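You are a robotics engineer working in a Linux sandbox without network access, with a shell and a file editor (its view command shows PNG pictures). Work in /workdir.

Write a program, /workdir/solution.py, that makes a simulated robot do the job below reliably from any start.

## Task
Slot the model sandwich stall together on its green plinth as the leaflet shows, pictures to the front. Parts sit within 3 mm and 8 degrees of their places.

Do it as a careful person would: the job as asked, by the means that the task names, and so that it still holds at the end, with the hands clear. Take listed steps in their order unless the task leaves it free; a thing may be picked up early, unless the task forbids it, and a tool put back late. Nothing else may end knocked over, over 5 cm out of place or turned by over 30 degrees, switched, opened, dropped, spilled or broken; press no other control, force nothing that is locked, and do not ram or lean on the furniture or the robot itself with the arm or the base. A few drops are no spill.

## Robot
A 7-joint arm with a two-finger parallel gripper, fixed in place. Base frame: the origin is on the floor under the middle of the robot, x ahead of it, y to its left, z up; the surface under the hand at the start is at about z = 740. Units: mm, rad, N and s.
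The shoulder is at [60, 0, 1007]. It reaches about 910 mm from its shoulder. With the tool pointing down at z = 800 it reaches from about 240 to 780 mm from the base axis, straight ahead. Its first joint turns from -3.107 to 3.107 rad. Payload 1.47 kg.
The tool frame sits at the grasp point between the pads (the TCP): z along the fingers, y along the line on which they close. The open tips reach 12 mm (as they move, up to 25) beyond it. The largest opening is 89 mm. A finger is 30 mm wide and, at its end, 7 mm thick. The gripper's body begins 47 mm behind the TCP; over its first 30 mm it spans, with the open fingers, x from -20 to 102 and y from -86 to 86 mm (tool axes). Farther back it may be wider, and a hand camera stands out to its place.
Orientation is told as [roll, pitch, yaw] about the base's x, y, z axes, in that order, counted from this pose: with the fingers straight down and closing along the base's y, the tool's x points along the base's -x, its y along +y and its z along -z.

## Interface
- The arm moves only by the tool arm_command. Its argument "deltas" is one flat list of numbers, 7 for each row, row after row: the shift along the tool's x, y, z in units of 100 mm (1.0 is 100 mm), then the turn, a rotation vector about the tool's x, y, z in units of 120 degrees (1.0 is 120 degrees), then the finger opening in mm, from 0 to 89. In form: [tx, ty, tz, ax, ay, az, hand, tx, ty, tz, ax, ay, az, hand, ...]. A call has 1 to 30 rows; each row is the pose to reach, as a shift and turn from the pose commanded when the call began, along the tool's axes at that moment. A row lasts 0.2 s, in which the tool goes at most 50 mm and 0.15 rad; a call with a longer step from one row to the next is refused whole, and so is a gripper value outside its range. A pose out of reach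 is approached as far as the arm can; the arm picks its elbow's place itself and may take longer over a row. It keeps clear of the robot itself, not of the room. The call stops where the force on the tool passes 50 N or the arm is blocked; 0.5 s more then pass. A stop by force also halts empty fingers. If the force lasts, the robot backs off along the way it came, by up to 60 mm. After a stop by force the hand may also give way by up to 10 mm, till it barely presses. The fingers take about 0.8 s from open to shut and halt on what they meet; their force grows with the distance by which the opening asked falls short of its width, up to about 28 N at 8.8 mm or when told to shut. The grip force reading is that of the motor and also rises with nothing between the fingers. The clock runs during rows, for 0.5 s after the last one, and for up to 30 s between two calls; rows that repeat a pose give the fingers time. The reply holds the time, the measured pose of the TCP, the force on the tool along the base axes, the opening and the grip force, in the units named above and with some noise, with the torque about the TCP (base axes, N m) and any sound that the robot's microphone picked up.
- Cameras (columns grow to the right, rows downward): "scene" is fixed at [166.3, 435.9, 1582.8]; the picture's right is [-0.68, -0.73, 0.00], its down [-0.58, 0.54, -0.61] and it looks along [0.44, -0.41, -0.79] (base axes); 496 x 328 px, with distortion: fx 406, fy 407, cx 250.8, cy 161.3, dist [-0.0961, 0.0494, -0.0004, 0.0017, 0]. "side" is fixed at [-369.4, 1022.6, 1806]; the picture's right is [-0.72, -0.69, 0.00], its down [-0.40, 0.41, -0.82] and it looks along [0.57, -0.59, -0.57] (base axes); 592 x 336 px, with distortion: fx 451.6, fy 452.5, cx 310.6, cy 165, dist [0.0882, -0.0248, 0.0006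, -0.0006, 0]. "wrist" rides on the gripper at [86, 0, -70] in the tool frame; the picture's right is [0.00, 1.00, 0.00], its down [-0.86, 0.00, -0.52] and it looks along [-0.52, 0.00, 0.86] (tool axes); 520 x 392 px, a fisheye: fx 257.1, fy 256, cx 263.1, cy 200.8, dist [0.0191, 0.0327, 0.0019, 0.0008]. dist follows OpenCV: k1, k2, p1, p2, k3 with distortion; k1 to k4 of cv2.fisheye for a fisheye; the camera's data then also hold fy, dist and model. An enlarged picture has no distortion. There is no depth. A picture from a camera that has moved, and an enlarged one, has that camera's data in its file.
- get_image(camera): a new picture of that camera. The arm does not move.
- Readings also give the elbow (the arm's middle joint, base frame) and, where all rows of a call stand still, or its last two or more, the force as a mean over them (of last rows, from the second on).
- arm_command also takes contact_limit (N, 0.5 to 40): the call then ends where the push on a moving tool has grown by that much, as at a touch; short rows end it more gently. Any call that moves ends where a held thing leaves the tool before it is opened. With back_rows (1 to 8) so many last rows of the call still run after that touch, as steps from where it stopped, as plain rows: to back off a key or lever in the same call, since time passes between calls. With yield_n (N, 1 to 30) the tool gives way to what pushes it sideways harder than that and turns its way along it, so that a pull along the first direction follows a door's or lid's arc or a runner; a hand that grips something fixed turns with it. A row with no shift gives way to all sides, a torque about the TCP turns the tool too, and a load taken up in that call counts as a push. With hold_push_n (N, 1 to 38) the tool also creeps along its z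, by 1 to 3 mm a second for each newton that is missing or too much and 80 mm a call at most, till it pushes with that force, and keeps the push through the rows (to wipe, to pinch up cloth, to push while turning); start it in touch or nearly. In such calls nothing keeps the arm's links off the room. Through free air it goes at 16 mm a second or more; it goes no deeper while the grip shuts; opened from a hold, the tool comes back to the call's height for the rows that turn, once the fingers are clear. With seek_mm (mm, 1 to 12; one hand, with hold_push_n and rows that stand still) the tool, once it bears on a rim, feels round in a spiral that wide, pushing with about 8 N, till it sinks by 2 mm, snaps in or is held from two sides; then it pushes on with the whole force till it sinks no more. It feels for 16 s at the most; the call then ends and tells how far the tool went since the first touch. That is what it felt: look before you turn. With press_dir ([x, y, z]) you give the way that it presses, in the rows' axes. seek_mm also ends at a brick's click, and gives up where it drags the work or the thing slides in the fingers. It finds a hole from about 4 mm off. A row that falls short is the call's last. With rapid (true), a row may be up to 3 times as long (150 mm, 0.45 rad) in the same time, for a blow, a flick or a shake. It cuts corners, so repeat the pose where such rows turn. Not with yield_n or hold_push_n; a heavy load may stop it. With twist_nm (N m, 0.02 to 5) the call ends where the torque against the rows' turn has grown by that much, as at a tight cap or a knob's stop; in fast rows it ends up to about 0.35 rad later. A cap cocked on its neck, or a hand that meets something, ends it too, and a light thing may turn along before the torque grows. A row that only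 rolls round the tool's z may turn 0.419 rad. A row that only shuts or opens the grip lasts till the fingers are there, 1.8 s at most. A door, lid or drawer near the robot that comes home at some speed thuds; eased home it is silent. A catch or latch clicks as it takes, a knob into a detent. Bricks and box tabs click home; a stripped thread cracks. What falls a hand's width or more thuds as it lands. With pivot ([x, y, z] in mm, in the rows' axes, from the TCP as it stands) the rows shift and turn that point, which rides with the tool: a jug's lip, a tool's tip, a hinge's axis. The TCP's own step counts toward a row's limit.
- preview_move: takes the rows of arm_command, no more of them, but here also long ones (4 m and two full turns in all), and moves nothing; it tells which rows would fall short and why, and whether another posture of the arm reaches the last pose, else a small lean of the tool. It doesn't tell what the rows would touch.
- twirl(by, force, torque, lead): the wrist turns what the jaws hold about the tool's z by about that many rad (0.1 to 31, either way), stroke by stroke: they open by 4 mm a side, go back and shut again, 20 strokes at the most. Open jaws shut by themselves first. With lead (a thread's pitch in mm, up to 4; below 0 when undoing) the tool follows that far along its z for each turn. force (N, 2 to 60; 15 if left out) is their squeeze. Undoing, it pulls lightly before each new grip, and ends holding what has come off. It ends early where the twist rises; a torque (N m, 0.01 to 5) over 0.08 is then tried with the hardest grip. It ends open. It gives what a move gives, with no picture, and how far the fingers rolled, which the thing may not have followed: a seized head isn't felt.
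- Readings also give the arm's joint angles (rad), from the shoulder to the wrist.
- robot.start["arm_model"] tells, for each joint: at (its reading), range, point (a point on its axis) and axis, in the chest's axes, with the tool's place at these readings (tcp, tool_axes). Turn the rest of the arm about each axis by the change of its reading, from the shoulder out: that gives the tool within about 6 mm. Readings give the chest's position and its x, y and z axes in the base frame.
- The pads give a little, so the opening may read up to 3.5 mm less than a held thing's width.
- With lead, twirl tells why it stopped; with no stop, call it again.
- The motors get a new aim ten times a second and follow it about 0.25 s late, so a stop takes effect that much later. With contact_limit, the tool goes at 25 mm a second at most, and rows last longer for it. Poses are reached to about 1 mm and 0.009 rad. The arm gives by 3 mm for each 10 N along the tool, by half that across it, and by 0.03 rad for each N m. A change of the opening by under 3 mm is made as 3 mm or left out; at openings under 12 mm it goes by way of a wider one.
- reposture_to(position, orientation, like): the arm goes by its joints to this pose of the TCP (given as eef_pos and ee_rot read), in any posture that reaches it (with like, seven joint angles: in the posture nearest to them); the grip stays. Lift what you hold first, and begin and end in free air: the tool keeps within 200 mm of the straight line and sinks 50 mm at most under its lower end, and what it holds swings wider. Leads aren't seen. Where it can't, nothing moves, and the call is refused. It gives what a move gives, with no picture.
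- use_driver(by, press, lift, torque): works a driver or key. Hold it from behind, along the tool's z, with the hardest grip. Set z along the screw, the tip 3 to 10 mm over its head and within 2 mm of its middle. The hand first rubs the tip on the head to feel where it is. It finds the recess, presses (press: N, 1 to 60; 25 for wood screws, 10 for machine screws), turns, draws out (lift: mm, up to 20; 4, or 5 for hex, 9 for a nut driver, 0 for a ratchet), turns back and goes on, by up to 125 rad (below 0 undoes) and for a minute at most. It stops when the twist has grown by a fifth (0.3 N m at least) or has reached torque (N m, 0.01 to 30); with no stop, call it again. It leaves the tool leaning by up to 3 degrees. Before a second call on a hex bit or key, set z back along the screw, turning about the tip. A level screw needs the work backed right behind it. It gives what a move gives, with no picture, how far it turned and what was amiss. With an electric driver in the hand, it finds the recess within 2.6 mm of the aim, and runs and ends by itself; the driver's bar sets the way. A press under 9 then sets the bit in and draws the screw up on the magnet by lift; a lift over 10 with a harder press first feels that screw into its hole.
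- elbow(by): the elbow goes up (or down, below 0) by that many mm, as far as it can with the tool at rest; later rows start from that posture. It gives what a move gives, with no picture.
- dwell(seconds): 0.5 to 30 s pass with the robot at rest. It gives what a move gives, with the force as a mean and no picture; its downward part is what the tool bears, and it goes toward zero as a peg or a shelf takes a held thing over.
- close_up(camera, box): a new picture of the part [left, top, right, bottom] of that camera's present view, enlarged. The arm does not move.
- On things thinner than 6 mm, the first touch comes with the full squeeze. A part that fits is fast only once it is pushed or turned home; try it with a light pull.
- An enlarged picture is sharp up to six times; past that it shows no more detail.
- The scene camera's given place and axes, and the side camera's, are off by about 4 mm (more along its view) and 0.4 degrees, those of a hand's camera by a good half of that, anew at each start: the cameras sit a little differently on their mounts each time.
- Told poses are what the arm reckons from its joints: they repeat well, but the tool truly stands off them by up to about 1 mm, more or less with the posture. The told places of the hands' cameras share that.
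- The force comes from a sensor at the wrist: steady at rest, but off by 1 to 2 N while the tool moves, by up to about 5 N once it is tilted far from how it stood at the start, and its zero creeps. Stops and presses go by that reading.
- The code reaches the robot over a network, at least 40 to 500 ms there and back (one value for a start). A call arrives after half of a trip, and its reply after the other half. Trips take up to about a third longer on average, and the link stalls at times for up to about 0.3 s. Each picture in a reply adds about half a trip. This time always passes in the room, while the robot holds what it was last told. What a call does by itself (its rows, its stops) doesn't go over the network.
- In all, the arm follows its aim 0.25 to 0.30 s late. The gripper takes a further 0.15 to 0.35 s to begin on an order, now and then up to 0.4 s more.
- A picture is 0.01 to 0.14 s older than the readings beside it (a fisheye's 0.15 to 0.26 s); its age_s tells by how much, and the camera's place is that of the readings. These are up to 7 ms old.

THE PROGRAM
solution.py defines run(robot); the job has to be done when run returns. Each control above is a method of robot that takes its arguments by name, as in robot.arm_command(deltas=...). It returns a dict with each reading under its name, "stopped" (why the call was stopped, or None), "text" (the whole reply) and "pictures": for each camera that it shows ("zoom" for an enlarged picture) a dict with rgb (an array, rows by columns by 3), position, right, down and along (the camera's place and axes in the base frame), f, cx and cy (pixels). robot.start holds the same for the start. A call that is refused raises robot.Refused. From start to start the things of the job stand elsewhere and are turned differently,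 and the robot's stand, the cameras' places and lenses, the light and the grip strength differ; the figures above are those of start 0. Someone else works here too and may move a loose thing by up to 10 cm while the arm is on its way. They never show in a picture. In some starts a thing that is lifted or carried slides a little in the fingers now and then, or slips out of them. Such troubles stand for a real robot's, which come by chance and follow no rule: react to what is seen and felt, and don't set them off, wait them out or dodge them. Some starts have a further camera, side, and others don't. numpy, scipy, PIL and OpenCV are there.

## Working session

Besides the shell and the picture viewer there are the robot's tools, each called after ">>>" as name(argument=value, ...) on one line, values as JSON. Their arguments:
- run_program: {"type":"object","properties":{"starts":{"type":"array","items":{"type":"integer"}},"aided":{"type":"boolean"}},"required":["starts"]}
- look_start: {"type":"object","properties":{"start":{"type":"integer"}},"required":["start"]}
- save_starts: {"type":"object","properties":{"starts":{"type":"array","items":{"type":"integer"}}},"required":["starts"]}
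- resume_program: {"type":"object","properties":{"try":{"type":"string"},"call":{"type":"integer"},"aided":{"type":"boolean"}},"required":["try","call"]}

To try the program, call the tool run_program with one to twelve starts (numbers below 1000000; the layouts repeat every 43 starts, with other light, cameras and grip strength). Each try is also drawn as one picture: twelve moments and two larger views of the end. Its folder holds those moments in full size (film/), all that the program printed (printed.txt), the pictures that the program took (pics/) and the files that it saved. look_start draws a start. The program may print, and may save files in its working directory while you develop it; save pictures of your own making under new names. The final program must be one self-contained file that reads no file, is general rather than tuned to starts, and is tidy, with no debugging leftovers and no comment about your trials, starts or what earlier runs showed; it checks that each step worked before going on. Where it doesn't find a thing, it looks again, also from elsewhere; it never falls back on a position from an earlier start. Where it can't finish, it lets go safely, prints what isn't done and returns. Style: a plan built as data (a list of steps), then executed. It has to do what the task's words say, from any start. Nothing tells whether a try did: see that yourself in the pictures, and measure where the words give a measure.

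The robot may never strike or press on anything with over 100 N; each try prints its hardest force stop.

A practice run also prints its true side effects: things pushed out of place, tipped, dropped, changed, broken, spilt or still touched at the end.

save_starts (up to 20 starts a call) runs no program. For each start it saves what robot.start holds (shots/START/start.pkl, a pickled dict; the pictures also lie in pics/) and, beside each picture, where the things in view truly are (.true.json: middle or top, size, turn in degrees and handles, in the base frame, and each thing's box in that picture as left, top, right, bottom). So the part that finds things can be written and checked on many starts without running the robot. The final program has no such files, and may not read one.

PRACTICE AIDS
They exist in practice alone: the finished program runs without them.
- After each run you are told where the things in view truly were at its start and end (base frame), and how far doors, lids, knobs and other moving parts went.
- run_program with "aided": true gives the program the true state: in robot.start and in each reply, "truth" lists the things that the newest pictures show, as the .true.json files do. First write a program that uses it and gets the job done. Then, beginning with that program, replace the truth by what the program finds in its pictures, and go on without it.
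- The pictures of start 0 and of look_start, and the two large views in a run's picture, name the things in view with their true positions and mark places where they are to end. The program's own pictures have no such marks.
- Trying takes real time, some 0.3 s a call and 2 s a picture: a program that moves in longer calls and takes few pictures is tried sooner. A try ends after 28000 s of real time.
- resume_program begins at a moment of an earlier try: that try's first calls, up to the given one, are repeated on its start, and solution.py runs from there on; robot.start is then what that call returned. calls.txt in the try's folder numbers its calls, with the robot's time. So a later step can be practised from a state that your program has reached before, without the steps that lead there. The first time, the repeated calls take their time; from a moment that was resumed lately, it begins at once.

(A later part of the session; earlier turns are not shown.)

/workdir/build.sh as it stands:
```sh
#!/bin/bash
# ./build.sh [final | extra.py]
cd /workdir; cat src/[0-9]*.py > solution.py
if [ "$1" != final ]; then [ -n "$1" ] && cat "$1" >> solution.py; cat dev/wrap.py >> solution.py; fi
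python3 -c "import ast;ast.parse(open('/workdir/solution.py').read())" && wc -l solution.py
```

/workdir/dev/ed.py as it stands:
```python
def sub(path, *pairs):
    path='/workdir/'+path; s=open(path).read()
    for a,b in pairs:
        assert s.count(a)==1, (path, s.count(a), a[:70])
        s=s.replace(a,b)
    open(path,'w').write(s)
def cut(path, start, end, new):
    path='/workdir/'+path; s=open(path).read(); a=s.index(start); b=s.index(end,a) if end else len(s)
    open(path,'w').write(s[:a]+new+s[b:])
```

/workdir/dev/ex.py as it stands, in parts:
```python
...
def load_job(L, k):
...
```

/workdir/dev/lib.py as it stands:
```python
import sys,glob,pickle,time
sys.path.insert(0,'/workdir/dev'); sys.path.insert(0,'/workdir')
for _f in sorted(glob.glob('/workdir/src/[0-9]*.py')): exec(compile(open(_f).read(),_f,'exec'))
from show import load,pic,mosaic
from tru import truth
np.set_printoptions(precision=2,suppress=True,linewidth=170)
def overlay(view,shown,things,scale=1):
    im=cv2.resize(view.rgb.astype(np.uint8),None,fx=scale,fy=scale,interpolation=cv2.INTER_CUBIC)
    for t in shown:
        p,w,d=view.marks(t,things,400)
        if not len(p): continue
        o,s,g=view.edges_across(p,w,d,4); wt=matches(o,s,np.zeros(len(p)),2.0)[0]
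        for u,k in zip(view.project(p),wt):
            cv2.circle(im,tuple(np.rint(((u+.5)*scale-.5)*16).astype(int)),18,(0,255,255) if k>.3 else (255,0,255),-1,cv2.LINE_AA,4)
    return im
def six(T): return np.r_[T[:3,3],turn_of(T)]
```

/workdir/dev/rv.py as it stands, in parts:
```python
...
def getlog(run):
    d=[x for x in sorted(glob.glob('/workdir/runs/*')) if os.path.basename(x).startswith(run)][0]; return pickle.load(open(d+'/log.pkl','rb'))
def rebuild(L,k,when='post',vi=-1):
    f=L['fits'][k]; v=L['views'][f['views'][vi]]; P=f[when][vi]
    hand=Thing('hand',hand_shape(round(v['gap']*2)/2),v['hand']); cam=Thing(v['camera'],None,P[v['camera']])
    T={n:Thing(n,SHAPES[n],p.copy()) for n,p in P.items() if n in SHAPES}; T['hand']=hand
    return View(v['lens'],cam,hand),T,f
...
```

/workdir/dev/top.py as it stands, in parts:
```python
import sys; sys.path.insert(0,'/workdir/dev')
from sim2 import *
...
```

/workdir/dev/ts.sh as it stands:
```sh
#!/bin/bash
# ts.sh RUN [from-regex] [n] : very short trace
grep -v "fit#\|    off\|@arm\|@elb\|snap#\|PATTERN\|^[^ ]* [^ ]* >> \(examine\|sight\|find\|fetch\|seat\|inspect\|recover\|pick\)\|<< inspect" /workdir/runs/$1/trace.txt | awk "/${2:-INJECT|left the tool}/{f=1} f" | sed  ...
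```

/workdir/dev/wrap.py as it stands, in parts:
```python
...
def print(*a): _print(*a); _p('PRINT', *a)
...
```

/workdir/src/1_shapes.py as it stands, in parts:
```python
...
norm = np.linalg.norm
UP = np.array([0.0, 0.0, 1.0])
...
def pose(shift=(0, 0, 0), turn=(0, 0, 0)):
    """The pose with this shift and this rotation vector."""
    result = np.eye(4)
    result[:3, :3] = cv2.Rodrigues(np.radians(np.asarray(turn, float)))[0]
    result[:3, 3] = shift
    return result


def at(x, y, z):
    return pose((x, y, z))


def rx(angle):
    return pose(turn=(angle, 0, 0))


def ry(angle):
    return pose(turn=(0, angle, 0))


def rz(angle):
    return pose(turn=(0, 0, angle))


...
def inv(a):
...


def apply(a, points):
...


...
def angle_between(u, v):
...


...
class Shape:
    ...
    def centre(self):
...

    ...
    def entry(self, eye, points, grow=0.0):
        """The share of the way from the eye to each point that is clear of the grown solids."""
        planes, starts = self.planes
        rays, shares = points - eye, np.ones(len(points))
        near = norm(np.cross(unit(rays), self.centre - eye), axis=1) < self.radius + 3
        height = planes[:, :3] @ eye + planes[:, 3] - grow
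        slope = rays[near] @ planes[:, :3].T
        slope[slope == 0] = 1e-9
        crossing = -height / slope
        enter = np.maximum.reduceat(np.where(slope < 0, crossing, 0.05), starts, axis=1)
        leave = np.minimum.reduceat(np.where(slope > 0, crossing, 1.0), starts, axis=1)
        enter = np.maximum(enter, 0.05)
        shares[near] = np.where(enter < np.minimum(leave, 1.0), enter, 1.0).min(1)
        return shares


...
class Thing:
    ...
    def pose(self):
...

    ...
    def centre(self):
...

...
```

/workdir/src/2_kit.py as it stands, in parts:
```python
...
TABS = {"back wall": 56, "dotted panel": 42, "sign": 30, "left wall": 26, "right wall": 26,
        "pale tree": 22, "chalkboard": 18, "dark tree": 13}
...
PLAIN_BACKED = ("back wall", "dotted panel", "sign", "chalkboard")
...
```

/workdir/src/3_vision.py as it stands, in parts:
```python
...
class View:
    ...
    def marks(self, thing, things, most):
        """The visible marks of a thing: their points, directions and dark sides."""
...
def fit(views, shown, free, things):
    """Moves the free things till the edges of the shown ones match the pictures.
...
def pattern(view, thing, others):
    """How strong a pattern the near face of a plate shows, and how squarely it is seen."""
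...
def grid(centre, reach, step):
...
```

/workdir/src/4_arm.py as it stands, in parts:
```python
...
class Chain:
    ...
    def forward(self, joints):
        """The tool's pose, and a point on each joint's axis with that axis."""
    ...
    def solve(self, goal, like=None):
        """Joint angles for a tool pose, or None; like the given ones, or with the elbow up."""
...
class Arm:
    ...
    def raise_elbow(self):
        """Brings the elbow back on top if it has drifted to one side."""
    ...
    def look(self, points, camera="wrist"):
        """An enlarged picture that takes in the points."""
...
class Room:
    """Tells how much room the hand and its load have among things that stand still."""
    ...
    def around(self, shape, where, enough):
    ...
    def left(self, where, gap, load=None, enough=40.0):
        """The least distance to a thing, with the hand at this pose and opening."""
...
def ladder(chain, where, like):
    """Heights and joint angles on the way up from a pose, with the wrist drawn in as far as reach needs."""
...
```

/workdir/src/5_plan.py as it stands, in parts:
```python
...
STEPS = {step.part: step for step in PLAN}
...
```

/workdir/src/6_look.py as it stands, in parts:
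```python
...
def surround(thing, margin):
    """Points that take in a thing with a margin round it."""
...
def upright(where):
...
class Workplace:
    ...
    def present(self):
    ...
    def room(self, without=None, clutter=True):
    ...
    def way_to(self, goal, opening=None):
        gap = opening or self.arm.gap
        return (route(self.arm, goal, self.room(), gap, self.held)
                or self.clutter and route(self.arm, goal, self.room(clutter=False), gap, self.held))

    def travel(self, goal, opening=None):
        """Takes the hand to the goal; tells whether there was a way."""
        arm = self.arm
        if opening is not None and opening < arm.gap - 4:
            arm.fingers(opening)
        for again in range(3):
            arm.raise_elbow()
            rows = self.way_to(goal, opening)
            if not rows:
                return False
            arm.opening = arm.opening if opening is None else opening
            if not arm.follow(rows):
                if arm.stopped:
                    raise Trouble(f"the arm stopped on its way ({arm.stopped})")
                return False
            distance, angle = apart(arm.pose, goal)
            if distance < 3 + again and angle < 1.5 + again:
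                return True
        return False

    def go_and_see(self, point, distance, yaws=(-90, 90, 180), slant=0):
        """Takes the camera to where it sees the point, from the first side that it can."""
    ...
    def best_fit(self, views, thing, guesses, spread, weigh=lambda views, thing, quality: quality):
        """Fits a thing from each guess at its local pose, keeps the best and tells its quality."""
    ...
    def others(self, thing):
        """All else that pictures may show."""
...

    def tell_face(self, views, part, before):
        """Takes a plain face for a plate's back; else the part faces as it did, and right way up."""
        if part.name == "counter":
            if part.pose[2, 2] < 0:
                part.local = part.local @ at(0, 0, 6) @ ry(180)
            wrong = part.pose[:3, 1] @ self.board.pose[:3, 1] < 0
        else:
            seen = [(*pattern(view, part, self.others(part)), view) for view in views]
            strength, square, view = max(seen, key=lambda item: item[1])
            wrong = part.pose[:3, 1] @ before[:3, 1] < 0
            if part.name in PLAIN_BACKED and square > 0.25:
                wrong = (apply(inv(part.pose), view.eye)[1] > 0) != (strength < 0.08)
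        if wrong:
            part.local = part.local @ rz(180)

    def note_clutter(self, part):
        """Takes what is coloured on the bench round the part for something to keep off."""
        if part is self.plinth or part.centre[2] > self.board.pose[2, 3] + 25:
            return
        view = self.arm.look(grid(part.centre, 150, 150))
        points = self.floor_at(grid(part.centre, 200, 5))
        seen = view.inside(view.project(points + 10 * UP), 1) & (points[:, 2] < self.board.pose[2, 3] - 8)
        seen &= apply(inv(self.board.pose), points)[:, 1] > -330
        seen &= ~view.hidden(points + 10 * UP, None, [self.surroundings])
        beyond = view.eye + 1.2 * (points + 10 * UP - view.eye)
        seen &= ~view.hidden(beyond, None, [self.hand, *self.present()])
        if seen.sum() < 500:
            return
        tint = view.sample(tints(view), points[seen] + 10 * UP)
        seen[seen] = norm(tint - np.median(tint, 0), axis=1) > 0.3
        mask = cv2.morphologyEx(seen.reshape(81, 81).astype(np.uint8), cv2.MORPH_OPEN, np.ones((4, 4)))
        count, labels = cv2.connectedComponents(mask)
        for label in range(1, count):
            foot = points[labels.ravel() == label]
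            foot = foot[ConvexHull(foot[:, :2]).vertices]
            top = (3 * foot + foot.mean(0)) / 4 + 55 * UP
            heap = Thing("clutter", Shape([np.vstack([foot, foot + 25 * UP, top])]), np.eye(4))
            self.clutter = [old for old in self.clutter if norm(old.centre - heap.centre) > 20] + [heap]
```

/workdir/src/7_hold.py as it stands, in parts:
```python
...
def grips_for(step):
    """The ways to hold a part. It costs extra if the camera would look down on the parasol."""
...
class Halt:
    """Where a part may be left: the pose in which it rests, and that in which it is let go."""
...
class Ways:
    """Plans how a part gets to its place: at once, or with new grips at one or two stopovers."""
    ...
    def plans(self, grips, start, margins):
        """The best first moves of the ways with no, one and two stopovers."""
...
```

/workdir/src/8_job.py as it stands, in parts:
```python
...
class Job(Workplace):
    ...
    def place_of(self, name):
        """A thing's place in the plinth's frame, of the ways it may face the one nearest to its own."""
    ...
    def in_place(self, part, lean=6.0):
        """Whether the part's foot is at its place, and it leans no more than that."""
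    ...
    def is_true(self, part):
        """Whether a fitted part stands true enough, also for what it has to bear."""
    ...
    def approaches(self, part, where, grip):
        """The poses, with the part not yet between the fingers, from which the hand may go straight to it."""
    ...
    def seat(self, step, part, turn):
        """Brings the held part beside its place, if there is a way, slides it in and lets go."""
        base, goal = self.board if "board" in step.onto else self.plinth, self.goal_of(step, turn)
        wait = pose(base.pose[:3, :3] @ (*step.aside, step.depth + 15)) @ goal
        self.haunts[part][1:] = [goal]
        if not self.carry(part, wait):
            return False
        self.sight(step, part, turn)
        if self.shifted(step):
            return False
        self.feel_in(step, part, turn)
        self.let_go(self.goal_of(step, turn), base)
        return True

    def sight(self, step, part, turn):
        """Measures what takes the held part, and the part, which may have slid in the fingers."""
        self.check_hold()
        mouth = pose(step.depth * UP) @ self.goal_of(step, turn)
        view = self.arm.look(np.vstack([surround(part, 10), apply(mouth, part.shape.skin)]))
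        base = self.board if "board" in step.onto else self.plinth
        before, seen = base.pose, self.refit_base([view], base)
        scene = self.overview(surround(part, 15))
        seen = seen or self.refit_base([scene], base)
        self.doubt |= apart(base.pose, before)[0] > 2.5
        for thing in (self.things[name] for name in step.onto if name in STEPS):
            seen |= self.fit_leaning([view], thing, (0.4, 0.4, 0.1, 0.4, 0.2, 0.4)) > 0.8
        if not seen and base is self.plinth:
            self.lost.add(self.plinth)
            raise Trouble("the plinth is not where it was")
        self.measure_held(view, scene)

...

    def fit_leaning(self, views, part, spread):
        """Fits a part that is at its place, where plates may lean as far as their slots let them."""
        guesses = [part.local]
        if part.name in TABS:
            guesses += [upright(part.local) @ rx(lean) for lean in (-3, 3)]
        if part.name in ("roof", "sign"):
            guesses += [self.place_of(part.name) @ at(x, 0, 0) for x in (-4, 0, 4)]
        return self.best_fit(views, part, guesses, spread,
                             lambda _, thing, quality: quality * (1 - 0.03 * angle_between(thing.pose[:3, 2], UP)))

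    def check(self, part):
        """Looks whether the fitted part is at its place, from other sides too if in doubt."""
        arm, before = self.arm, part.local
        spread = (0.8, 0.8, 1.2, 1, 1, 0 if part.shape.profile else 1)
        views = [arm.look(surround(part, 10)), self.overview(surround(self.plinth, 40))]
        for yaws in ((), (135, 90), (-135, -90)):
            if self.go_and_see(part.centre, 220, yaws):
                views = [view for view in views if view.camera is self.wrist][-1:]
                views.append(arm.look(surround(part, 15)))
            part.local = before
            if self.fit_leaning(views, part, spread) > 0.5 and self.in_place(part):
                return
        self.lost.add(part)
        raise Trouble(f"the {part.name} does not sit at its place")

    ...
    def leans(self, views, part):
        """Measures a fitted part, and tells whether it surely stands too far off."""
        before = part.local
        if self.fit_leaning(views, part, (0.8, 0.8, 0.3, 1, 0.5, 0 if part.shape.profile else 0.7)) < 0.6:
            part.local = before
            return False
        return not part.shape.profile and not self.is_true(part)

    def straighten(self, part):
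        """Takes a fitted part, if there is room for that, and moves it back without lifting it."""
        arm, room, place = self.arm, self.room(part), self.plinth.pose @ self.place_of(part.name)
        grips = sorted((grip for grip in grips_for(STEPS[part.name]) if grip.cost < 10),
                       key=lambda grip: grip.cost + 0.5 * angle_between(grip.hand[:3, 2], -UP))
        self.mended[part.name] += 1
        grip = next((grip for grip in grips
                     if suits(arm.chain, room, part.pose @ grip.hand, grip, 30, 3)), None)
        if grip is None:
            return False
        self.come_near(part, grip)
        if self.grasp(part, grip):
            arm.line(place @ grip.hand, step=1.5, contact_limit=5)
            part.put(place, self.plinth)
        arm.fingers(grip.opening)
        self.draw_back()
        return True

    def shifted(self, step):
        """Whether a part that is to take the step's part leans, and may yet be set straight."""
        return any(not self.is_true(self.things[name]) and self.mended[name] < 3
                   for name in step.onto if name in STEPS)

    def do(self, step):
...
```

```bash
cd /workdir && cp -r src /tmp/src_bak_1600 && cat > /tmp/e1.py <<'E'
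import sys; sys.path.insert(0,'/workdir/dev')
from ed import *
sub('src/1_shapes.py',
('''        enter = np.maximum.reduceat(np.where(slope < 0, crossing, 0.05), starts, axis=1)
        leave = np.minimum.reduceat(np.where(slope > 0, crossing, 1.0), starts, axis=1)
        enter = np.maximum(enter, 0.05)
''','''        enter = np.maximum.reduceat(np.where(slope < 0, crossing, 0.0), starts, axis=1)
        leave = np.minimum.reduceat(np.where(slope > 0, crossing, 1.0), starts, axis=1)
        enter = np.maximum(enter, 25 / norm(rays[near], axis=1, keepdims=True))
'''),
('''        """The share of the way from the eye to each point that is clear of the grown solids."""''',
 '''        """The share of the way to each point, past the eye's housing, that is clear of the grown solids."""'''))
cut('src/6_look.py','    def tell_face(','    def note_clutter','''    def tell_face(self, views, part, before):
        """Takes a plain face for a plate's back; else the part faces as it did, and right way up."""
        evidence = 0.1 * np.sign(part.pose[:3, 1] @ before[:3, 1])
        if part.name == "counter":
            if part.pose[2, 2] < 0:
                part.local = part.local @ at(0, 0, 6) @ ry(180)
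            evidence = part.pose[:3, 1] @ self.board.pose[:3, 1]
        elif part.name in PLAIN_BACKED:
            evidence += sum(self.facing(view, part) for view in views)
            for x, y in np.outer((1, -1), part.pose[:2, 1]):
                yaws = np.degrees(np.arctan2(y, x)) + np.array([0, 35, -35])
                if abs(evidence) < 0.3 and self.go_and_see(part.centre, 200, yaws, 25):
                    evidence += self.facing(self.arm.look(surround(part, 8)), part)
        if evidence < 0:
            part.local = part.local @ rz(180)

    def facing(self, view, part):
        """From -1 to 1, how surely the view shows a picture on the plate's front or none on its back."""
        strength, square = pattern(view, part, self.others(part))
        return square * np.clip((0.17 - strength) / 0.07, -1, 1) * np.sign(apply(inv(part.pose), view.eye)[1])

''')
sub('src/8_job.py',
('''        if self.shifted(step):
            return False
''','''        if leaning := self.shifted(step):
            self.mended.update(leaning)
            return False
'''),
('''            seen |= self.fit_leaning([view], thing, (0.4, 0.4, 0.1, 0.4, 0.2, 0.4)) > 0.8
''','''            seen |= self.fit_leaning([view], thing, (0.4, 0.4, 0.1, 0.4, 0.2, 0.4), 0.6) > 0.8
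'''),
('''    def fit_leaning(self, views, part, spread):
        """Fits a part that is at its place, where plates may lean as far as their slots let them."""
        guesses = [part.local]
        if part.name in TABS:
            guesses += [upright(part.local) @ rx(lean) for lean in (-3, 3)]
        if part.name in ("roof", "sign"):
            guesses += [self.place_of(part.name) @ at(x, 0, 0) for x in (-4, 0, 4)]
        return self.best_fit(views, part, guesses, spread,
                             lambda _, thing, quality: quality * (1 - 0.03 * angle_between(thing.pose[:3, 2], UP)))
''','''    def fit_leaning(self, views, part, spread, least):
        """Fits a part at its place, where it may lean; tells the quality, and keeps no fit under the least."""
        def weigh(_views, _part, quality):
            return quality * (1 - 0.03 * angle_between(part.pose[:3, 2], UP))

        before = part.local
        leans = (-3, 0, 3) if part.name in TABS else (0,)
        guesses = [before] + [upright(before) @ rx(lean) for lean in leans]
        if part.name in ("roof", "sign"):
            guesses += [self.place_of(part.name) @ at(x, 0, 0) for x in (-4, 0, 4)]
        quality = self.best_fit(views, part, guesses, spread, weigh)
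        if quality < least:
            part.local = before
        return quality
'''),
('''            if self.fit_leaning(views, part, spread) > 0.5 and self.in_place(part):''',
 '''            if self.fit_leaning(views, part, spread, 0.5) > 0.5 and self.in_place(part):'''),
('''        before = part.local
        if self.fit_leaning(views, part, (0.8, 0.8, 0.3, 1, 0.5, 0 if part.shape.profile else 0.7)) < 0.6:
            part.local = before
            return False
        return not part.shape.profile and not self.is_true(part)
''','''        quality = self.fit_leaning(views, part, (0.8, 0.8, 0.3, 1, 0.5, 0 if part.shape.profile else 0.7), 0.6)
        return quality > 0.6 and not part.shape.profile and not self.is_true(part)
'''),
('''        self.mended[part.name] += 1
        grip = next(''','''        loose = Room(thing for thing in self.present() if thing.parent is None and thing.name in STEPS)
        if loose.around(part.shape, part.pose, 5) < 4:
            return False
        self.mended[part.name] += 1
        grip = next('''),
('''        """Takes a fitted part, if there is room for that, and moves it back without lifting it."""''',
 '''        """Moves a fitted part back without lifting it, if there is room and nothing leans on it."""'''),
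('''        """Whether a part that is to take the step's part leans, and may yet be set straight."""
        return any(not self.is_true(self.things[name]) and self.mended[name] < 3
                   for name in step.onto if name in STEPS)
''','''        """Those of the parts that are to take the step's part that lean, and may yet be set straight."""
        return [name for name in step.onto
                if name in STEPS and not self.is_true(self.things[name]) and self.mended[name] < 4]
'''))
E
python3 /tmp/e1.py && ./build.sh final && cat > /tmp/t2.py <<'E'
import sys; sys.path.insert(0,'/workdir/dev')
from ex import *
import time
L=getlog('045_start141'); job=load_job(L,29); step=STEPS['parasol']; part=job.things['parasol']
print(part.centre, angle_between(part.pose[:3,2],UP), job.arm.pose[:3,3], [(c.centre.round(),c.shape.radius) for c in job.clutter])
t=time.time(); W=Ways(job,step)
for grip,where,halt in W.plans(grips_for(step),Halt(part.pose),(5,2)):
    print('plan',round(time.time()-t,1),halt.step and halt.step.onto, (where@grip.hand)[:3,2].round(2),flush=True)
    for near in job.approaches(part,where,grip):
        r=job.way_to(near,grip.opening); print('  way',bool(r),round(time.time()-t,1),flush=True)
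    if time.time()-t>100: break
print(time.time()-t)
E
cd dev; OMP_NUM_THREADS=1 OPENBLAS_NUM_THREADS=1 timeout 200 python3 /tmp/t2.py | head -30
```

```text
2222 solution.py
[ 684.34 -234.75  770.66] 144.22228878224345 [527.95  80.43 824.54] [(array([ 685., -239.,  767.]), np.float64(36.2284418654736)), (array([ 642., -372.,  767.]), np.float64(83.17902379807063)), (array([ 687., -327.,  767.]), np.float64(42.64680527307995))]
plan 3.9 None [ 0.25  0.5  -0.83]
  way False 20.8
  way False 39.1
  way False 55.9
plan 55.9 None [ 0.32  0.62 -0.72]
  way False 72.3
  way False 91.5
  way False 110.8
110.75932097434998
```

```bash
cd /workdir/dev; cat > /tmp/t2.py <<'E'
import sys; sys.path.insert(0,'/workdir/dev')
from ex import *
import time
L=getlog('045_start141'); job=load_job(L,29); step=STEPS['parasol']; part=job.things['parasol']; arm=job.arm
W=Ways(job,step)
grip,where,halt=next(W.plans(grips_for(step),Halt(part.pose),(5,2)))
near=next(job.approaches(part,where,grip)); room=job.room(clutter=False)
print(arm.gap,grip.opening, arm.pose.round(2))
for name,p,j in (('start',arm.pose,arm.joints),('goal',near,arm.chain.solve(near))):
    print(name,round(room.left(p,grip.opening),1),round(room.left(p,arm.gap),1),[(round(h),round(room.left(arm.chain.forward(r)[0],grip.opening),1)) for h,r in ladder(arm.chain,p,j)])
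E
OMP_NUM_THREADS=1 OPENBLAS_NUM_THREADS=1 timeout 200 python3 /tmp/t2.py; awk '/^\[30[5-9] /,/^\[330 /' ../runs/045_start141/trace.txt | grep -v "fit#\|   off" | cut -c1-170 | sed 's/  */ /g' | head -40
```

```text
46.0 58.0 [[  0.45  -0.5    0.74 527.95]
 [ -0.25  -0.87  -0.43  80.43]
 [  0.86   0.01  -0.52 824.54]
 [  0.     0.     0.     1.  ]]
start 18.9 18.0 [(840, np.float64(15.8)), (855, np.float64(17.3)), (880, np.float64(25.4)), (905, np.float64(33.3))]
goal 16.1 12.7 [(817, np.float64(24.6)), (832, np.float64(34.1)), (857, 40.0), (882, 40.0), (912, 40.0), (952, 40.0), (1002, 40.0), (1062, 40.0)]
[305 801] TRUTH table* true[542. 57. 805.] y-8.0 t0 err[ 1. -0.4 0.2]
[306 801] TRUTH table* true[542. 57. 805.] y-8.0 t0 err[ 1. -0.4 0.3]
[307 805] @arm 9 cont=4 [558.4 63. 824.3] [ -0.4 59.5 149.8] F [-1.5 1. -0.5] g 31.2 20.8 j3 -1.459 
[308 807] @arm 3 cont=4 [557.4 63.4 824. ] [ 0.6 59. 150.6] F [-1.6 1. -0.4] g 31.2 21.2 j3 -1.459 
[309 809] @arm 9 cont=4 [557.9 64.1 803.8] [ 0.6 59. 150.7] F [-1.5 1.1 0.1] g 31.2 20.7 j3 -1.417 stopped in row 9: the force on the tool changed by as much a 
[309 809] let go: off [ 0.5 -0.62 0.19 0.31 -0.05 -0.09]
[310 811] @arm 4 [557.9 64.2 803.8] [ 0.6 59. 150.7] F [-1.4 0.9 -0.5] g 46.0 0.1 j3 -1.417 
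[311 814] @arm 8 cont=6 [528.2 80.6 824.3] [ 0.6 59. 150.7] F [-1.1 0.6 -0.5] g 46.0 0.1 j3 -1.466 
[311 814] << seat (True, ('plinth',), (58, -31, 0), array([0., 0., 0.])) cpu 1.6
[311 814] >> check table
[313 814] snap#29 fetch
[313 814] >> fetch parasol
[313 814] << fetch False cpu 1017.9
[313 814] >> nudge parasol
[314 847] @arm 4 [527.9 80.9 823.9] [ 0.7 58.7 150.8] F [-1.7 0.9 -0.7] g 0.0 16.7 j3 -1.466 
[315 850] @elb 1 by=200 [527.9 80.9 824. ] [ 0.7 58.6 150.8] F [-1.7 1.1 -0.6] g 0.0 17.3 j3 -0.96 out of reach, approached as far as the arm can: row 1
[316 858] @arm 30 [ 787.1 193.6 1005.9] [ 19.3 48.7 -137.7] F [-0.6 1.1 0.1] g 0.0 16.9 j3 -0.045 
[317 864] @arm 25 [ 718. -253.6 804.7] [ -0.2 0.1 -120. ] F [-0.1 0.6 0. ] g 0.0 16.7 j3 -0.093 
[318 866] @arm 6 [ 718.1 -254.3 808.1] [ -0.2 0.1 -120. ] F [0.3 0.6 0. ] g 0.0 17.1 j3 -0.093 
[319 869] @arm 9 cont=3 [ 718. -254.9 768.1] [ 0.2 0.1 -120. ] F [ 0. 0.2 -0.1] g 0.0 17.1 j3 -0.087 
[320 871] @arm 7 cont=2 [ 718. -254.9 764.4] [ 0.2 0. -120. ] F [-0.1 1. 0.3] g 0.0 16.5 j3 -0.087 stopped in row 5: the force on the tool changed by as much a
[321 872] @arm 3 [ 717.9 -255.1 765.3] [ 0.2 0.1 -120. ] F [0.1 0.5 0. ] g 0.0 17.2 j3 -0.087 
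[322 878] @arm 23 cont=3 [ 627.9 -203.1 765.7] [ 0.2 0.1 -120. ] F [ 0.3 0.6 -0.2] g 0.0 17.4 j3 -0.087 
[323 879] @arm 3 [ 631.7 -205.3 768.8] [ 0.2 0.1 -120. ] F [-0.3 0.6 0. ] g 0.0 16.9 j3 -0.087 
[324 882] @arm 8 cont=6 [ 631.8 -205.3 808.9] [ 0.2 0.1 -120. ] F [ 0. 0.2 -0.1] g 0.0 17.3 j3 -0.089 
[324 882] << nudge [ 598.14 -184.95 770.66] cpu 10.9
[324 882] >> find parasol
[324 882] >> examine parasol
[325 884] @arm 8 [ 597.8 -179.4 892.4] [ -0.3 -12. -90. ] F [-0.6 0.2 -0.2] g 0.0 17.1 j3 -0.082 
[327 890] @arm 16 [ 603.9 -185.4 892.3] [ 0.1 -12. 180. ] F [-0.2 0.4 0. ] g 0.0 17.1 j3 -0.269 
[329 899] @arm 16 [ 598.1 -189.4 892.6] [ 0.1 -12.1 89.9] F [ 0.4 0.1 -0.2] g 0.0 16.7 j3 -0.501 
```

```bash
cd /workdir && cat > /tmp/e2.py <<'E'
import sys; sys.path.insert(0,'/workdir/dev')
from ed import *
sub('src/6_look.py',
('''        gap = opening or self.arm.gap
        return (route''','''        self.arm.raise_elbow()
        gap = opening or self.arm.gap
        return (route'''),
('''            arm.raise_elbow()
            rows = self.way_to''','''            rows = self.way_to'''),
('''        view = self.arm.look(grid(part.centre, 150, 150))
''','''        self.clutter = [heap for heap in self.clutter if norm((heap.centre - part.centre)[:2]) > 20]
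        view = self.arm.look(grid(part.centre, 150, 150))
'''))
E
python3 /tmp/e2.py; W=150 dev/ts.sh 045_start196 '^.82[0-9] ' 75
```

```text
[820 1993] TRUTH pale tree* true[563. 149. 894.] y1.0 t0 err[ 0.9 -0.2 0.2]
[824 2005] let go: off [ 0.81 0.49 0.02 -0.13 0.02 -0.05]
[826 2010] << seat (True, ('dark tree',), (66, 28, 0), ([0., 0., 0.])) cpu 1.8
[826 2010] >> check pale tree
[835 2031] << fetch (([ 7., 0., -11., 0., 150., 0.]), 22, F) cpu 3.1
[835 2031] >> put_down table
[835 2031] DETOUR ()
[839 2043] TRUTH table* true[361. 12. 772.] y-138.0 t100 err[-0.1 0.3 -0.2]
[840 2043] TRUTH table* true[361. 12. 772.] y-138.0 t100 err[-0.3 -0. 0.3]
[841 2047] let go: off [-3.69 -0.21 0.67 -1.44 -0.63 0.03]
[848 2064] << examine (([362.22, 11.37, 739.78]), (0.89), ([362.82, 17.93, 751.97])) cpu 3.7
[849 2064] << find (([362.82, 17.93, 751.97]), 76, []) cpu 3.7
[855 2083] << fetch (([16., 0., 29., 0., 70., 0.]), 34, F) cpu 4.4
[855 2083] DETOUR ()
[857 2089] TRUTH table* true[494. 157. 806.] y156.0 t0 err[-0.3 -0.8 0.7]
[858 2089] TRUTH table* true[494. 157. 807.] y156.0 t0 err[-0.3 -0.9 -0.7]
[861 2095] TRUTH table* true[522. 153. 790.] y158.0 t17 err[-3.2 2.2 2.6]
[862 2095] TRUTH table* true[522. 153. 790.] y158.0 t17 err[-2.8 2.6 2.7]
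[882 2120] TRUTH table* true[520. 155. 790.] y158.0 t16 err[-2.6 2.2 2.4]
[883 2120] TRUTH table* true[520. 155. 790.] y158.0 t16 err[-2.6 2.4 2.5]
[902 2143] TRUTH table* true[522. 156. 791.] y157.0 t1 err[ 1.1 -1.3 -1.9]
[903 2143] TRUTH table* true[522. 156. 791.] y157.0 t1 err[ 0.6 -1.5 -2.1]
[921 2166] PRINT Trouble: the table does not go in.
[923 2170] >> put_down table
[923 2170] DETOUR ()
[927 2182] TRUTH table* true[361. 112. 772.] y-131.0 t98 err[-1.4 0.7 -0.4]
[928 2182] TRUTH table* true[361. 112. 772.] y-131.0 t98 err[-1. 0.2 -0.4]
[929 2187] let go: off [-1.99 0.02 0.42 0.1 -2.4 0.25]
[935 2203] << examine (([360.28, 112.86, 739.78]), (0.88), ([356.45, 121.69, 752.12])) cpu 5.6
[936 2203] << find (([356.45, 121.69, 752.12]), 76, []) cpu 5.7
[946 2238] << fetch (([15., 0., 35., 0., 50., 0.]), 34, F) cpu 7.1
[946 2238] DETOUR ()
[948 2246] TRUTH table* true[494. 157. 805.] y172.0 t1 err[ 0. -0.7 -0.3]
[949 2246] TRUTH table* true[494. 157. 805.] y172.0 t1 err[ 0.2 -0.7 -0.2]
[952 2254] TRUTH table* true[520. 157. 790.] y172.0 t3 err[ -0.5 -1.1 -13.5]
[953 2254] TRUTH table* true[520. 157. 790.] y172.0 t3 err[ -0.9 -0.9 -13.4]
[972 2279] TRUTH table* true[521. 156. 790.] y173.0 t6 err[ 0.5 -1.2 -4.6]
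[973 2279] TRUTH table* true[521. 156. 791.] y173.0 t6 err[ 0.8 -1.1 -5.6]
[980 2290] TRUTH table* true[517. 159. 783.] y173.0 t12 err[ 0.1 -1.2 -5.7]
[981 2290] TRUTH table* true[517. 159. 783.] y173.0 t12 err[-0.1 -1.4 -5.5]
[981 2290] PRINT Trouble: the table has missed its place.
[983 2296] DETOUR ()
[985 2300] TRUTH table* true[492. 157. 812.] y-172.0 t16 err[ 0.8 -0.8 -6.7]
[986 2300] TRUTH table* true[492. 157. 812.] y-172.0 t16 err[ 1.2 -0.8 -7.2]
[989 2306] TRUTH table* true[519. 156. 790.] y-172.0 t16 err[ 0.2 -1.1 -5.7]
[990 2306] TRUTH table* true[519. 156. 790.] y-172.0 t16 err[ 0.3 -1. -5.6]
[1011 2336] let go: off [ 2.87 -0.63 -0.83 0.1 0.09 0.19]
[1013 2341] << seat (True, ('plinth',), (58, -31, 0), ([0., 0., 0.])) cpu 5.9
[1013 2341] >> check table
[1026 2374] << fetch (([ 8., -0., 66., 62., 0., 169.]), 46, F) cpu 1.7
[1026 2374] DETOUR ()
[1029 2388] TRUTH parasol* true[506. 156. 851.] y-35.0 t1 err[ 1. -0.4 1.3]
[1030 2388] TRUTH left wall true[572. 301. 807.] y-180.0 t0 err[-1.8 -3.5 -0.6]; parasol* true[506. 156. 851.] y-35.0 t1 err[ 0.8 -0.3 0.6]
[1032 2394] let go: off [-0.66 -0. 1.28 -0.04 0.13 -0.01]
[1034 2399] << seat (True, ('table',), (58, -31, 7), ([0., 0., 0.])) cpu 4.8
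[1034 2399] >> check parasol
[1035 2399] TRUTH left wall true[572. 301. 807.] y-180.0 t0 err[-1.8 -3.5 -0.6]
[1036 2399] TRUTH left wall true[572. 301. 807.] y-180.0 t0 err[-1.8 -3.5 -0.6]
[1040 2418] TRUTH left wall true[572. 301. 807.] y-180.0 t0 err[-1.8 -3.5 -0.6]
[1044 2427] << fetch (([-4., 0., 56., 0., -0., 0.]), 3, F) cpu 3.4
[1044 2427] DETOUR ()
[1046 2434] TRUTH left wall true[572. 301. 807.] y-180.0 t0 err[-1.8 -3.5 -0.6]; chalkboard* true[499. 292. 812.] y-90.0 t0 err[-0.2 -1.1 0.3]
[1047 2434] TRUTH chalkboard* true[499. 292. 812.] y-90.0 t0 err[ 0.4 -1. 0.2]
[1054 2444] TRUTH chalkboard* true[509. 291. 796.] y-90.0 t1 err[0.3 0.4 0.6]
[1055 2444] TRUTH chalkboard* true[509. 291. 796.] y-90.0 t1 err[0.2 0.6 0.6]
[1058 2450] let go: off [-0.09 0.68 -0.06 0.11 -0.18 0.14]
[1060 2454] << seat (True, ('plinth',), (-78, -42, 0), ([0., 0., 0.])) cpu 3.9
[1060 2454] >> check chalkboard
[1067 2475] PRINT The stall is complete.
[1067 2475] PRINT calls 1067 time 2475.1 pics 362 cpu 504
```

```bash
cd /workdir; W=110 dev/ts.sh 045_start180 'INJECT|left the tool|slipped' 400 | grep -v "TRUTH\|let go\|DETOUR\|<< examine" | head -70
```

```text
[67 179] INJECT DROP travel left wall [575.46 238.62 884.72]
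[68 181] PRINT Trouble: the arm stopped on its way (dropped for practice).
[84 236] << find (([529.54, 257.92, 757.9 ]), 90, [(([ 483., -248.]), 37), (([ 603., -326.]), 70), (([ 576., -
[97 309] << fetch (([ 0., -29., 12., 69., -69., 69.]), 42, T) cpu 47.4
[97 309] >> put_down left wall
[109 343] << find (([359.03, 215.54, 741.01]), 90, [(([ 483., -248.]), 37), (([ 603., -326.]), 70), (([ 576., 
[121 380] PRINT Trouble: the left wall has slipped out.
[128 396] << find (([356.13, 215.4 , 740.75]), 90, [(([ 483., -248.]), 37), (([ 603., -326.]), 70), (([ 576., 
[136 423] << fetch (([ 0., -31., 69., 35., -35., 85.]), 42, T) cpu 3.2
[148 456] << seat (True, ('plinth',), (-40, -2, 0), ([0., 0., 0.])) cpu 2.3
[152 466] << find (([549.06, 154.98, 803.9 ]), 3, [(([ 483., -248.]), 37), (([ 603., -326.]), 70), (([ 576., -
[159 488] << fetch (([-0., 0., 80., 0., -0., 0.]), 3, F) cpu 0.7
[167 513] << seat (True, ('plinth',), (-86.5, 21.5, 0), ([0., 0., 0.])) cpu 1.3
[167 513] >> check left wall
[179 541] << fetch (([ 0., -0., 80., 0., -0., 180.]), 3, F) cpu 1.3
[180 547] INJECT DROP lift right wall [ 684.75 -124.47 813.81]
[181 550] PRINT Trouble: the arm stopped on its way (dropped for practice).
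[188 569] << find (([ 686.36, -125.02, 790.4 ]), 2, [(([ 483., -248.]), 37), (([ 603., -326.]), 70), (([ 576.,
[194 588] << fetch (([ 0., -0., 80., 0., -0., 180.]), 3, F) cpu 1.0
[204 620] << seat (True, ('plinth',), (6.5, 21.5, 0), ([0., 0., 0.])) cpu 4.2
[204 620] >> check right wall
[212 639] << fetch (([-0., 0., 49., 0., -0., 0.]), 3, F) cpu 1.8
[215 655] INJECT DROP travel dotted panel [538.45 154.81 811.02]
[216 657] PRINT Trouble: dropped for practice.
[223 670] << find (([511.61, 154.43, 773.16]), 90, [(([ 483., -248.]), 37), (([ 603., -326.]), 70), (([ 576., 
[235 709] << fetch (([-52., 29., 16., 51., -92., -92.]), 32, T) cpu 2.7
[254 752] << seat (True, ('board',), (200, 5, 0), ([ 0., 78., 0.])) cpu 4.8
[260 770] << find (([600.08, -84.34, 791.58]), 90, [(([ 483., -248.]), 37), (([ 603., -326.]), 70), (([ 576., 
[272 815] << fetch (([ -6., 0., 48., 0., -20., 0.]), 3, F) cpu 1.4
[275 832] PRINT Trouble: the arm stopped on its way (stopped in row 15: the held thing left the tool; the comm
[282 845] << find (([543.86, 138.35, 772.88]), 90, [(([ 483., -248.]), 37), (([ 603., -326.]), 70), (([ 576., 
[286 859] << fetch False cpu 2.6
[286 859] >> nudge dotted panel
[293 900] << nudge [524.76 148.85 772.88] cpu 17.0
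[299 916] << find (([542.06, 141.76, 773.37]), 90, [(([ 483., -248.]), 37), (([ 603., -326.]), 70), (([ 576., 
[303 932] << fetch False cpu 0.9
[303 932] >> nudge dotted panel
[310 976] << nudge [455.16 192.26 773.37] cpu 19.3
[324 1034] << find (([524.85, 167.33, 773.37]), 91, [(([ 483., -248.]), 37), (([ 603., -326.]), 70), (([ 576.,
[337 1087] << fetch (([ 52., -29., 16., 82., 45., 45.]), 32, T) cpu 7.1
[351 1136] << seat (True, ('board',), (200, 5, 0), ([ 0., -78., 0.])) cpu 10.2
[357 1156] << find (([599.91, -84.4 , 791.41]), 90, [(([ 483., -248.]), 37), (([ 603., -326.]), 70), (([ 576.,
[368 1203] << fetch (([12., 0., 36., 0., 45., 0.]), 3, F) cpu 4.4
[375 1224] << seat (True, ('board',), (200, 5, 0), ([0., 0., 0.])) cpu 1.5
[382 1240] << find (([599.71, -85.01, 769.44]), 0, [(([ 483., -248.]), 37), (([ 603., -326.]), 70), (([ 576., 
[388 1260] << fetch (([-0., 0., 49., 0., -0., 0.]), 3, F) cpu 1.0
[399 1298] << seat (True, ('plinth',), (-40, -2, 0), ([0., 0., 0.])) cpu 6.4
[399 1298] >> check dotted panel
[407 1315] << fetch (([-0., 0., 22., 0., -0., 0.]), 24, F) cpu 1.3
[415 1338] << seat (True, ('dotted panel',), (-40, -2, 32), ([0., 0., 0.])) cpu 2.4
[415 1338] >> check counter
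[424 1358] << fetch (([-0., 0., 31., 0., -0., 0.]), 13, F) cpu 2.0
[426 1366] INJECT DROP travel roof [522.41 155.91 869.19]
[427 1368] PRINT Trouble: dropped for practice.
[435 1394] << find (([522.78, 152.39, 797.46]), 141, [(([ 483., -248.]), 37), (([ 603., -326.]), 70), (([ 576.
[448 1448] << fetch (([ -9., -1., -27., 162., -0., -79.]), 57.5, T) cpu 5.6
[448 1448] >> put_down roof
[462 1488] << find (([344.27, 145.65, 750.66]), 180, [(([ 483., -248.]), 37), (([ 603., -326.]), 70), (([ 576.
[473 1552] << fetch (([-48., -1., -28., 166., -0., -69.]), 57.5, T) cpu 32.6
[473 1552] >> put_down roof
[487 1589] << find (([359.44, 204.78, 746.43]), 9, [(([ 483., -248.]), 37), (([ 603., -326.]), 70), (([ 576., 
[494 1613] << fetch (([-0., 0., 30., 0., -0., 0.]), 13, F) cpu 0.9
[501 1632] << seat (True, ('left wall', 'right wall'), (-40, 17.5, 74), ([0., 0., 0.])) cpu 2.0
[501 1632] >> check roof
[510 1652] << fetch (([-0., 0., 37., 0., -0., 0.]), 3, F) cpu 1.8
[518 1672] << seat (True, ('roof',), (-40, 17.5, 87.5), ([0., 0., 0.])) cpu 2.4
[518 1672] >> check sign
[526 1690] << fetch (([-0., 0., 61., 0., -0., 0.]), 3, F) cpu 1.7
[537 1713] << seat (True, ('plinth',), (66, 28, 0), ([0., 0., 0.])) cpu 1.8
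[537 1713] >> check dark tree
```

```bash
cd /workdir; awk '/^\[857 /,/^\[866 /' runs/045_start196/trace.txt | cut -c1-150 | sed 's/  */ /g' | grep -v "fit#.*scene:\|fit#.*plinth" | head -34; awk '/^\[948 /,/^\[955 /' runs/045_start196/trace.txt | cut -c1-150 | sed 's/  */ /g' | grep -v "fit#.*scene:\|fit#.*plinth"| head -50
```

```text
[857 2089] TRUTH table* true[494. 157. 806.] y156.0 t0 err[-0.3 -0.8 0.7]
[858 2089] TRUTH table* true[494. 157. 807.] y156.0 t0 err[-0.3 -0.9 -0.7]
[858 2089] fit#1458 v[316, 317] q=0.00 table:[ 0.83 0.07 1.04 -0.01 -0.34 -0. ]
[858 2089] fit#1459 v[316, 317] q=0.33 table:[ 0.62 0.08 4.6 -0.56 -0.75 -0.01]
[858 2089] fit#1460 v[316, 317] q=0.50 table:[-0.24 0.72 7.17 -0.69 -1.29 -0.01]
[858 2089] fit#1461 v[316, 317] q=0.54 table:[-6.26 0.33 3.47 -0.54 0.93 0. ]
[858 2089] fit#1462 v[316, 317] q=0.00 table:[ 0.71 -0.16 1.14 -0.11 -0.16 0. ]
[858 2089] fit#1463 v[316, 317] q=0.40 table:[ 3.8 -0.48 -4.39 0.39 0.65 0. ]
[858 2089] fit#1464 v[316, 317] q=0.43 table:[-0.35 -0.96 -2.8 0.7 -0.07 0.01]
[858 2089] fit#1465 v[316, 317] q=0.00 table:[-0. -0. -0. 0. 0. 0.]
[858 2089] fit#1466 v[316, 317] q=0.00 table:[-0. -0. -0. 0. 0. 0.]
[858 2089] fit#1467 v[316, 317] q=0.37 table:[-2.09 0.57 6.55 -0.43 -1.4 -0.01]
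[858 2089] fit#1468 v[316, 317] q=0.46 table:[ 2.77 0.76 5.64 -0.55 -1.15 -0.01]
[858 2089] fit#1469 v[316, 317] q=0.00 table:[ 4.86 0.51 0.17 -0.24 3.28 -0.03]
[858 2089] fit#1470 v[316, 317] q=0.00 table:[ 5.06 0.37 -3.59 -0.72 2.32 0.01]
[858 2089] fit#1471 v[316, 317] q=0.29 table:[-0.41 -0.24 -0.32 0.76 -0.86 0. ]
[858 2089] fit#1472 v[316, 317] q=0.15 table:[ 1.21 -0.44 -2.42 0.56 -0.85 0.01]
[858 2089] fit#1473 v[316, 317] q=0.00 table:[-0. -0. -0. 0. 0. 0.]
[858 2089] fit#1474 v[316, 317] q=0.00 table:[-0. -0. -0. 0. 0. 0.]
[858 2089] fit#1475 v[316, 317] q=0.23 table:[ 1.96 0.68 0.47 -0.21 1.69 0. ]
[858 2089] fit#1476 v[316, 317] q=0.48 table:[ 1.99 0.54 5.73 0.26 -8.11 0.11]
[858 2089] fit#1477 v[316, 317] q=0.15 table:[ 3.01 -1.2 -3.08 0.74 0.9 -0.01]
[858 2089] fit#1478 v[316, 317] q=0.36 table:[-1.91 0.57 0.79 0.56 3.84 -0.01]
[858 2089] fit#1479 v[316, 317] q=0.68 table:[-1.85 0.26 2.9 -0.38 8.13 0.02]
[858 2089] fit#1480 v[316, 317] q=0.00 table:[-1.28 0.55 1.58 1.17 12.04 0. ]
[858 2089] fit#1481 v[316, 317] q=0.00 table:[-0.69 0.08 1.21 -0.09 6.9 -0.01]
[858 2089] fit#1482 v[316, 317] q=0.00 table:[-0. -0. -0. 0. 0. 0.]
[858 2089] fit#1483 v[316, 317] q=0.00 table:[-0. -0. -0. 0. 0. 0.]
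[858 2089] fit#1484 v[316, 317] q=0.00 table:[-0. -0. -0. 0. 0. 0.]
[858 2089] fit#1485 v[316] q=0.00 table:[-0. -0. -0. 0. 0. 0.]
[859 2094] @arm 9 cont=4 [507.8 167.5 813.7] [ 3.9 87.2 138.9] F [ 0.7 0. -0.7] g 31.2 28.4 j3 0.087 
[859 2094] off [-0.49 0.05 20.68 -0.16 0.12 -0.11]
[860 2095] @arm 9 cont=4 [507.4 167.4 805.5] [ 4.1 87.2 139. ] F [ 0. -0.3 0.5] g 31.2 27.6 j3 0.086 stopped in row 5: the force on the tool chang
[860 2095] off! [-0.28 0.44 12.48 -0.15 0.12 -0.23]
[948 2246] TRUTH table* true[494. 157. 805.] y172.0 t1 err[ 0. -0.7 -0.3]
[949 2246] TRUTH table* true[494. 157. 805.] y172.0 t1 err[ 0.2 -0.7 -0.2]
[949 2246] fit#1584 v[332, 333] q=0.00 table:[ 0. -0. -0. 0. 0. 0.]
[949 2246] fit#1585 v[332, 333] q=0.00 table:[ 0. -0. -0. 0. 0. 0.]
[949 2246] fit#1586 v[332, 333] q=0.00 table:[ 0.14 0.6 6.91 0.74 0.2 -0. ]
[949 2246] fit#1587 v[332, 333] q=0.60 table:[-0.89 0.38 4.51 -0.86 -3.14 -0.01]
[949 2246] fit#1588 v[332, 333] q=0.00 table:[ 1.75 -0.02 6.83 1.13 1.87 0. ]
[949 2246] fit#1589 v[332, 333] q=0.00 table:[ 0. -0. -0. 0. 0. 0.]
[949 2246] fit#1590 v[332, 333] q=0.00 table:[ 0. -0. -0. 0. 0. 0.]
[949 2246] fit#1591 v[332, 333] q=0.00 table:[ 0. -0. -0. 0. 0. 0.]
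[949 2246] fit#1592 v[332, 333] q=0.00 table:[ 0. -0. -0. 0. 0. 0.]
[949 2246] fit#1593 v[332, 333] q=0.00 table:[ 0. -0. -0. 0. 0. 0.]
[949 2246] fit#1594 v[332, 333] q=0.00 table:[0.34 0.46 5.68 0.32 1.74 0. ]
[949 2246] fit#1595 v[332, 333] q=0.00 table:[ 4.45 0.43 2.28 -0.1 4.38 0. ]
[949 2246] fit#1596 v[332, 333] q=0.00 table:[ 0. -0. -0. 0. 0. 0.]
[949 2246] fit#1597 v[332, 333] q=0.08 table:[ 1.45 0. -0.84 0. 1.21 0. ]
[949 2246] fit#1598 v[332, 333] q=0.00 table:[ 2.27 0.17 -0.67 -0.18 1.2 0. ]
[949 2246] fit#1599 v[332, 333] q=0.00 table:[ 0. -0. -0. 0. 0. 0.]
[949 2246] fit#1600 v[332, 333] q=0.00 table:[ 0. -0. -0. 0. 0. 0.]
[949 2246] fit#1601 v[332, 333] q=0.16 table:[ 1.43 0.26 -0.16 -0.32 1.02 0. ]
[949 2246] fit#1602 v[332, 333] q=0.34 table:[ 2.61 0. 2.52 -1.65 -2.22 -0.02]
[949 2246] fit#1603 v[332, 333] q=0.15 table:[-3.46 0.1 -0.56 -0.26 -0.03 0. ]
[949 2246] fit#1604 v[332, 333] q=0.22 table:[ 1.56 -0.52 -2.95 0.35 0.05 0. ]
[949 2246] fit#1605 v[332, 333] q=0.00 table:[-1.35 0.26 3.49 -1.02 9.03 0. ]
[949 2246] fit#1606 v[332, 333] q=0.00 table:[ 0. -0. -0. 0. 0. 0.]
[949 2246] fit#1607 v[332, 333] q=0.00 table:[ 0. -0. -0. 0. 0. 0.]
[949 2246] fit#1608 v[332, 333] q=0.00 table:[-0. -0. -0. 0. 0. 0.]
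[949 2246] fit#1609 v[332, 333] q=0.00 table:[ 0. -0. -0. 0. 0. 0.]
[949 2246] fit#1610 v[332, 333] q=0.00 table:[-0. -0. -0. 0. 0. 0.]
[949 2246] fit#1611 v[332] q=0.33 table:[ 0.04 -0.05 0.09 -0.22 -0.16 -0. ]
[950 2251] @arm 9 cont=4 [506.4 164.4 841.3] [ 2.8 52.6 152. ] F [ 0.3 -0.3 -1.1] g 31.6 28.2 j3 0.211 
[950 2251] off [-0.5 0.3 20.91 -0.11 0.16 -0.26]
[951 2254] @arm 9 cont=4 [506.3 164.9 816.8] [ 2.8 52.5 152. ] F [ 0.3 -0.3 -1. ] g 31.6 27.8 j3 0.206 stopped in row 9: the force on the tool chang
[951 2254] off! [-0.05 -0.08 -3.62 -0.11 0.04 -0.26]
[951 2254] >> sight table
[952 2254] TRUTH table* true[520. 157. 790.] y172.0 t3 err[ -0.5 -1.1 -13.5]
[953 2254] TRUTH table* true[520. 157. 790.] y172.0 t3 err[ -0.9 -0.9 -13.4]
[953 2254] fit#1617 v[334, 335] q=0.38 table:[ 0.35 -0.08 1.38 -0.21 -1.42 -0.01]
[953 2254] fit#1618 v[334, 335] q=0.31 table:[-0.21 0.01 2.75 0.6 0.97 -0. ]
[953 2254] fit#1619 v[334, 335] q=0.29 table:[-0.62 -0.07 4.19 0.5 2.59 0.01]
[953 2254] fit#1620 v[334, 335] q=0.27 table:[-0.21 0.03 2.41 0.68 0.9 -0.02]
[953 2254] fit#1621 v[334, 335] q=0.00 table:[ 0.08 -0.25 12.72 0.83 2.87 0. ]
[953 2254] fit#1622 v[334, 335] q=0.00 table:[ 3.44 -0.1 5.65 -0.16 3.35 0. ]
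[953 2254] fit#1623 v[334, 335] q=0.00 table:[-1.19 -0.05 6.13 0.47 2.36 0. ]
[953 2254] fit#1624 v[334, 335] q=0.77 table:[-5.76 0.06 3.69 -0.17 -4.34 -0.01]
[953 2254] fit#1625 v[334, 335] q=0.35 table:[-6.12 -0.05 1.12 -0.15 -3.77 -0. ]
[953 2254] fit#1626 v[334, 335] q=0.24 table:[-4.03 -0.26 1.3 0.26 -1.81 0.01]
[953 2254] fit#1627 v[334, 335] q=0.30 table:[ 0.29 -0.31 3.3 0.36 2.67 0.01]
[953 2254] fit#1628 v[334, 335] q=0.26 table:[ 4.86 -0.34 1.85 -0.51 3.29 0.03]
[953 2254] fit#1629 v[334, 335] q=0.00 table:[ 6.08 0.06 10.2 0.77 4.55 0. ]
```

```bash
cd /workdir && ./build.sh final && cd dev && cat > /tmp/t3.py <<'E'
import sys; sys.path.insert(0,'/workdir/dev')
from rv import *
L=getlog('045_start196')
for k in (1458,1584,1621,370):
    v,T,f=rebuild(L,k,'pre',0); n=f['shown'][0]
    print(k,len(v.marks(T[n],list(T.values()),400)[0]), round(fit([v],[T[n]],{T[n]:f['free'][n]},list(T.values())),2))
import re
for d in sorted(glob.glob('/workdir/runs/04[45]*')):
    for l in open(d+'/trace.txt') if os.path.exists(d+'/trace.txt') else ():
        if '<< calibrate' in l: print(d[-12:], l.split('array')[1][:60]); break
E
OMP_NUM_THREADS=1 python3 /tmp/t3.py; python3 rv.py 045_start196 3 400 1458.0 1584.0 1621.0
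```

```text
2223 solution.py
1458 124 0.88
1584 121 0.91
1621 124 0.43
370 88 0.93
044_start136 ([ 2.31, -1.79, -0.39, -0.06, -0.01, -0.  ]), 
044_start138 ([ 2.14, -2.23,  4.72, -0.04,  0.08,  0.06]), 
044_start141 ([ 2.52, -3.08,  3.61, -0.2 , -0.02, -0.01]), 
044_start148 ([-2.37, -0.48,  7.36, -0.06, -0.04, -0.02]), 
044_start151 ([ 1.67,  0.09, -3.67, -0.04,  0.01,  0.  ]), 
044_start155 ([-0.39, -2.46,  0.51,  0.12,  0.07,  0.06]), 
044_start157 ([ 0.56, -0.81,  3.52, -0.06,  0.08,  0.05]), 
044_start158 ([-0.98, -1.94,  4.03, -0.02,  0.05,  0.05]), 
044_start165 ([-1.55,  0.22, -1.59, -0.02,  0.03,  0.03]), 
044_start166 ([-1.06,  1.65,  5.84, -0.01,  0.08,  0.06]), 
044_start167 ([-0.41,  0.66,  0.61,  0.08,  0.  , -0.  ]), 
044_start171 ([ 0.47, -0.85,  2.23, -0.03,  0.05,  0.05]), 
045_start138 ([ 1.93, -2.4 ,  4.56, -0.09,  0.09,  0.07]), 
045_start141 ([ 2.47, -2.95,  3.72, -0.19,  0.01, -0.  ]), 
045_start151 ([ 1.76,  0.1 , -3.73, -0.05, -0.01,  0.  ]), 
045_start158 ([-0.72, -1.89,  3.87, -0.05, -0.  , -0.  ]), 
045_start167 ([-0.62,  0.56,  0.57,  0.05,  0.03,  0.01]), 
045_start171 ([ 0.5 , -0.52,  2.1 ,  0.05,  0.04,  0.02]), 
045_start172 ([-0.8 ,  0.15, -0.48, -0.05,  0.07,  0.05]), 
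045_start173 ([ 1.38,  1.65, -0.31, -0.06, -0.06, -0.05]), 
045_start175 ([-0.31, -0.18,  5.53,  0.05,  0.06,  0.05]), 
045_start177 ([ 2.8 , -0.64,  3.72,  0.02, -0.  , -0.  ]), 
045_start180 ([-0.8 ,  0.75, -1.88,  0.14, -0.01, -0.  ]), 
045_start196 ([-0.74, -0.34, -6.28, -0.01, -0.06, -0.04]), 
```

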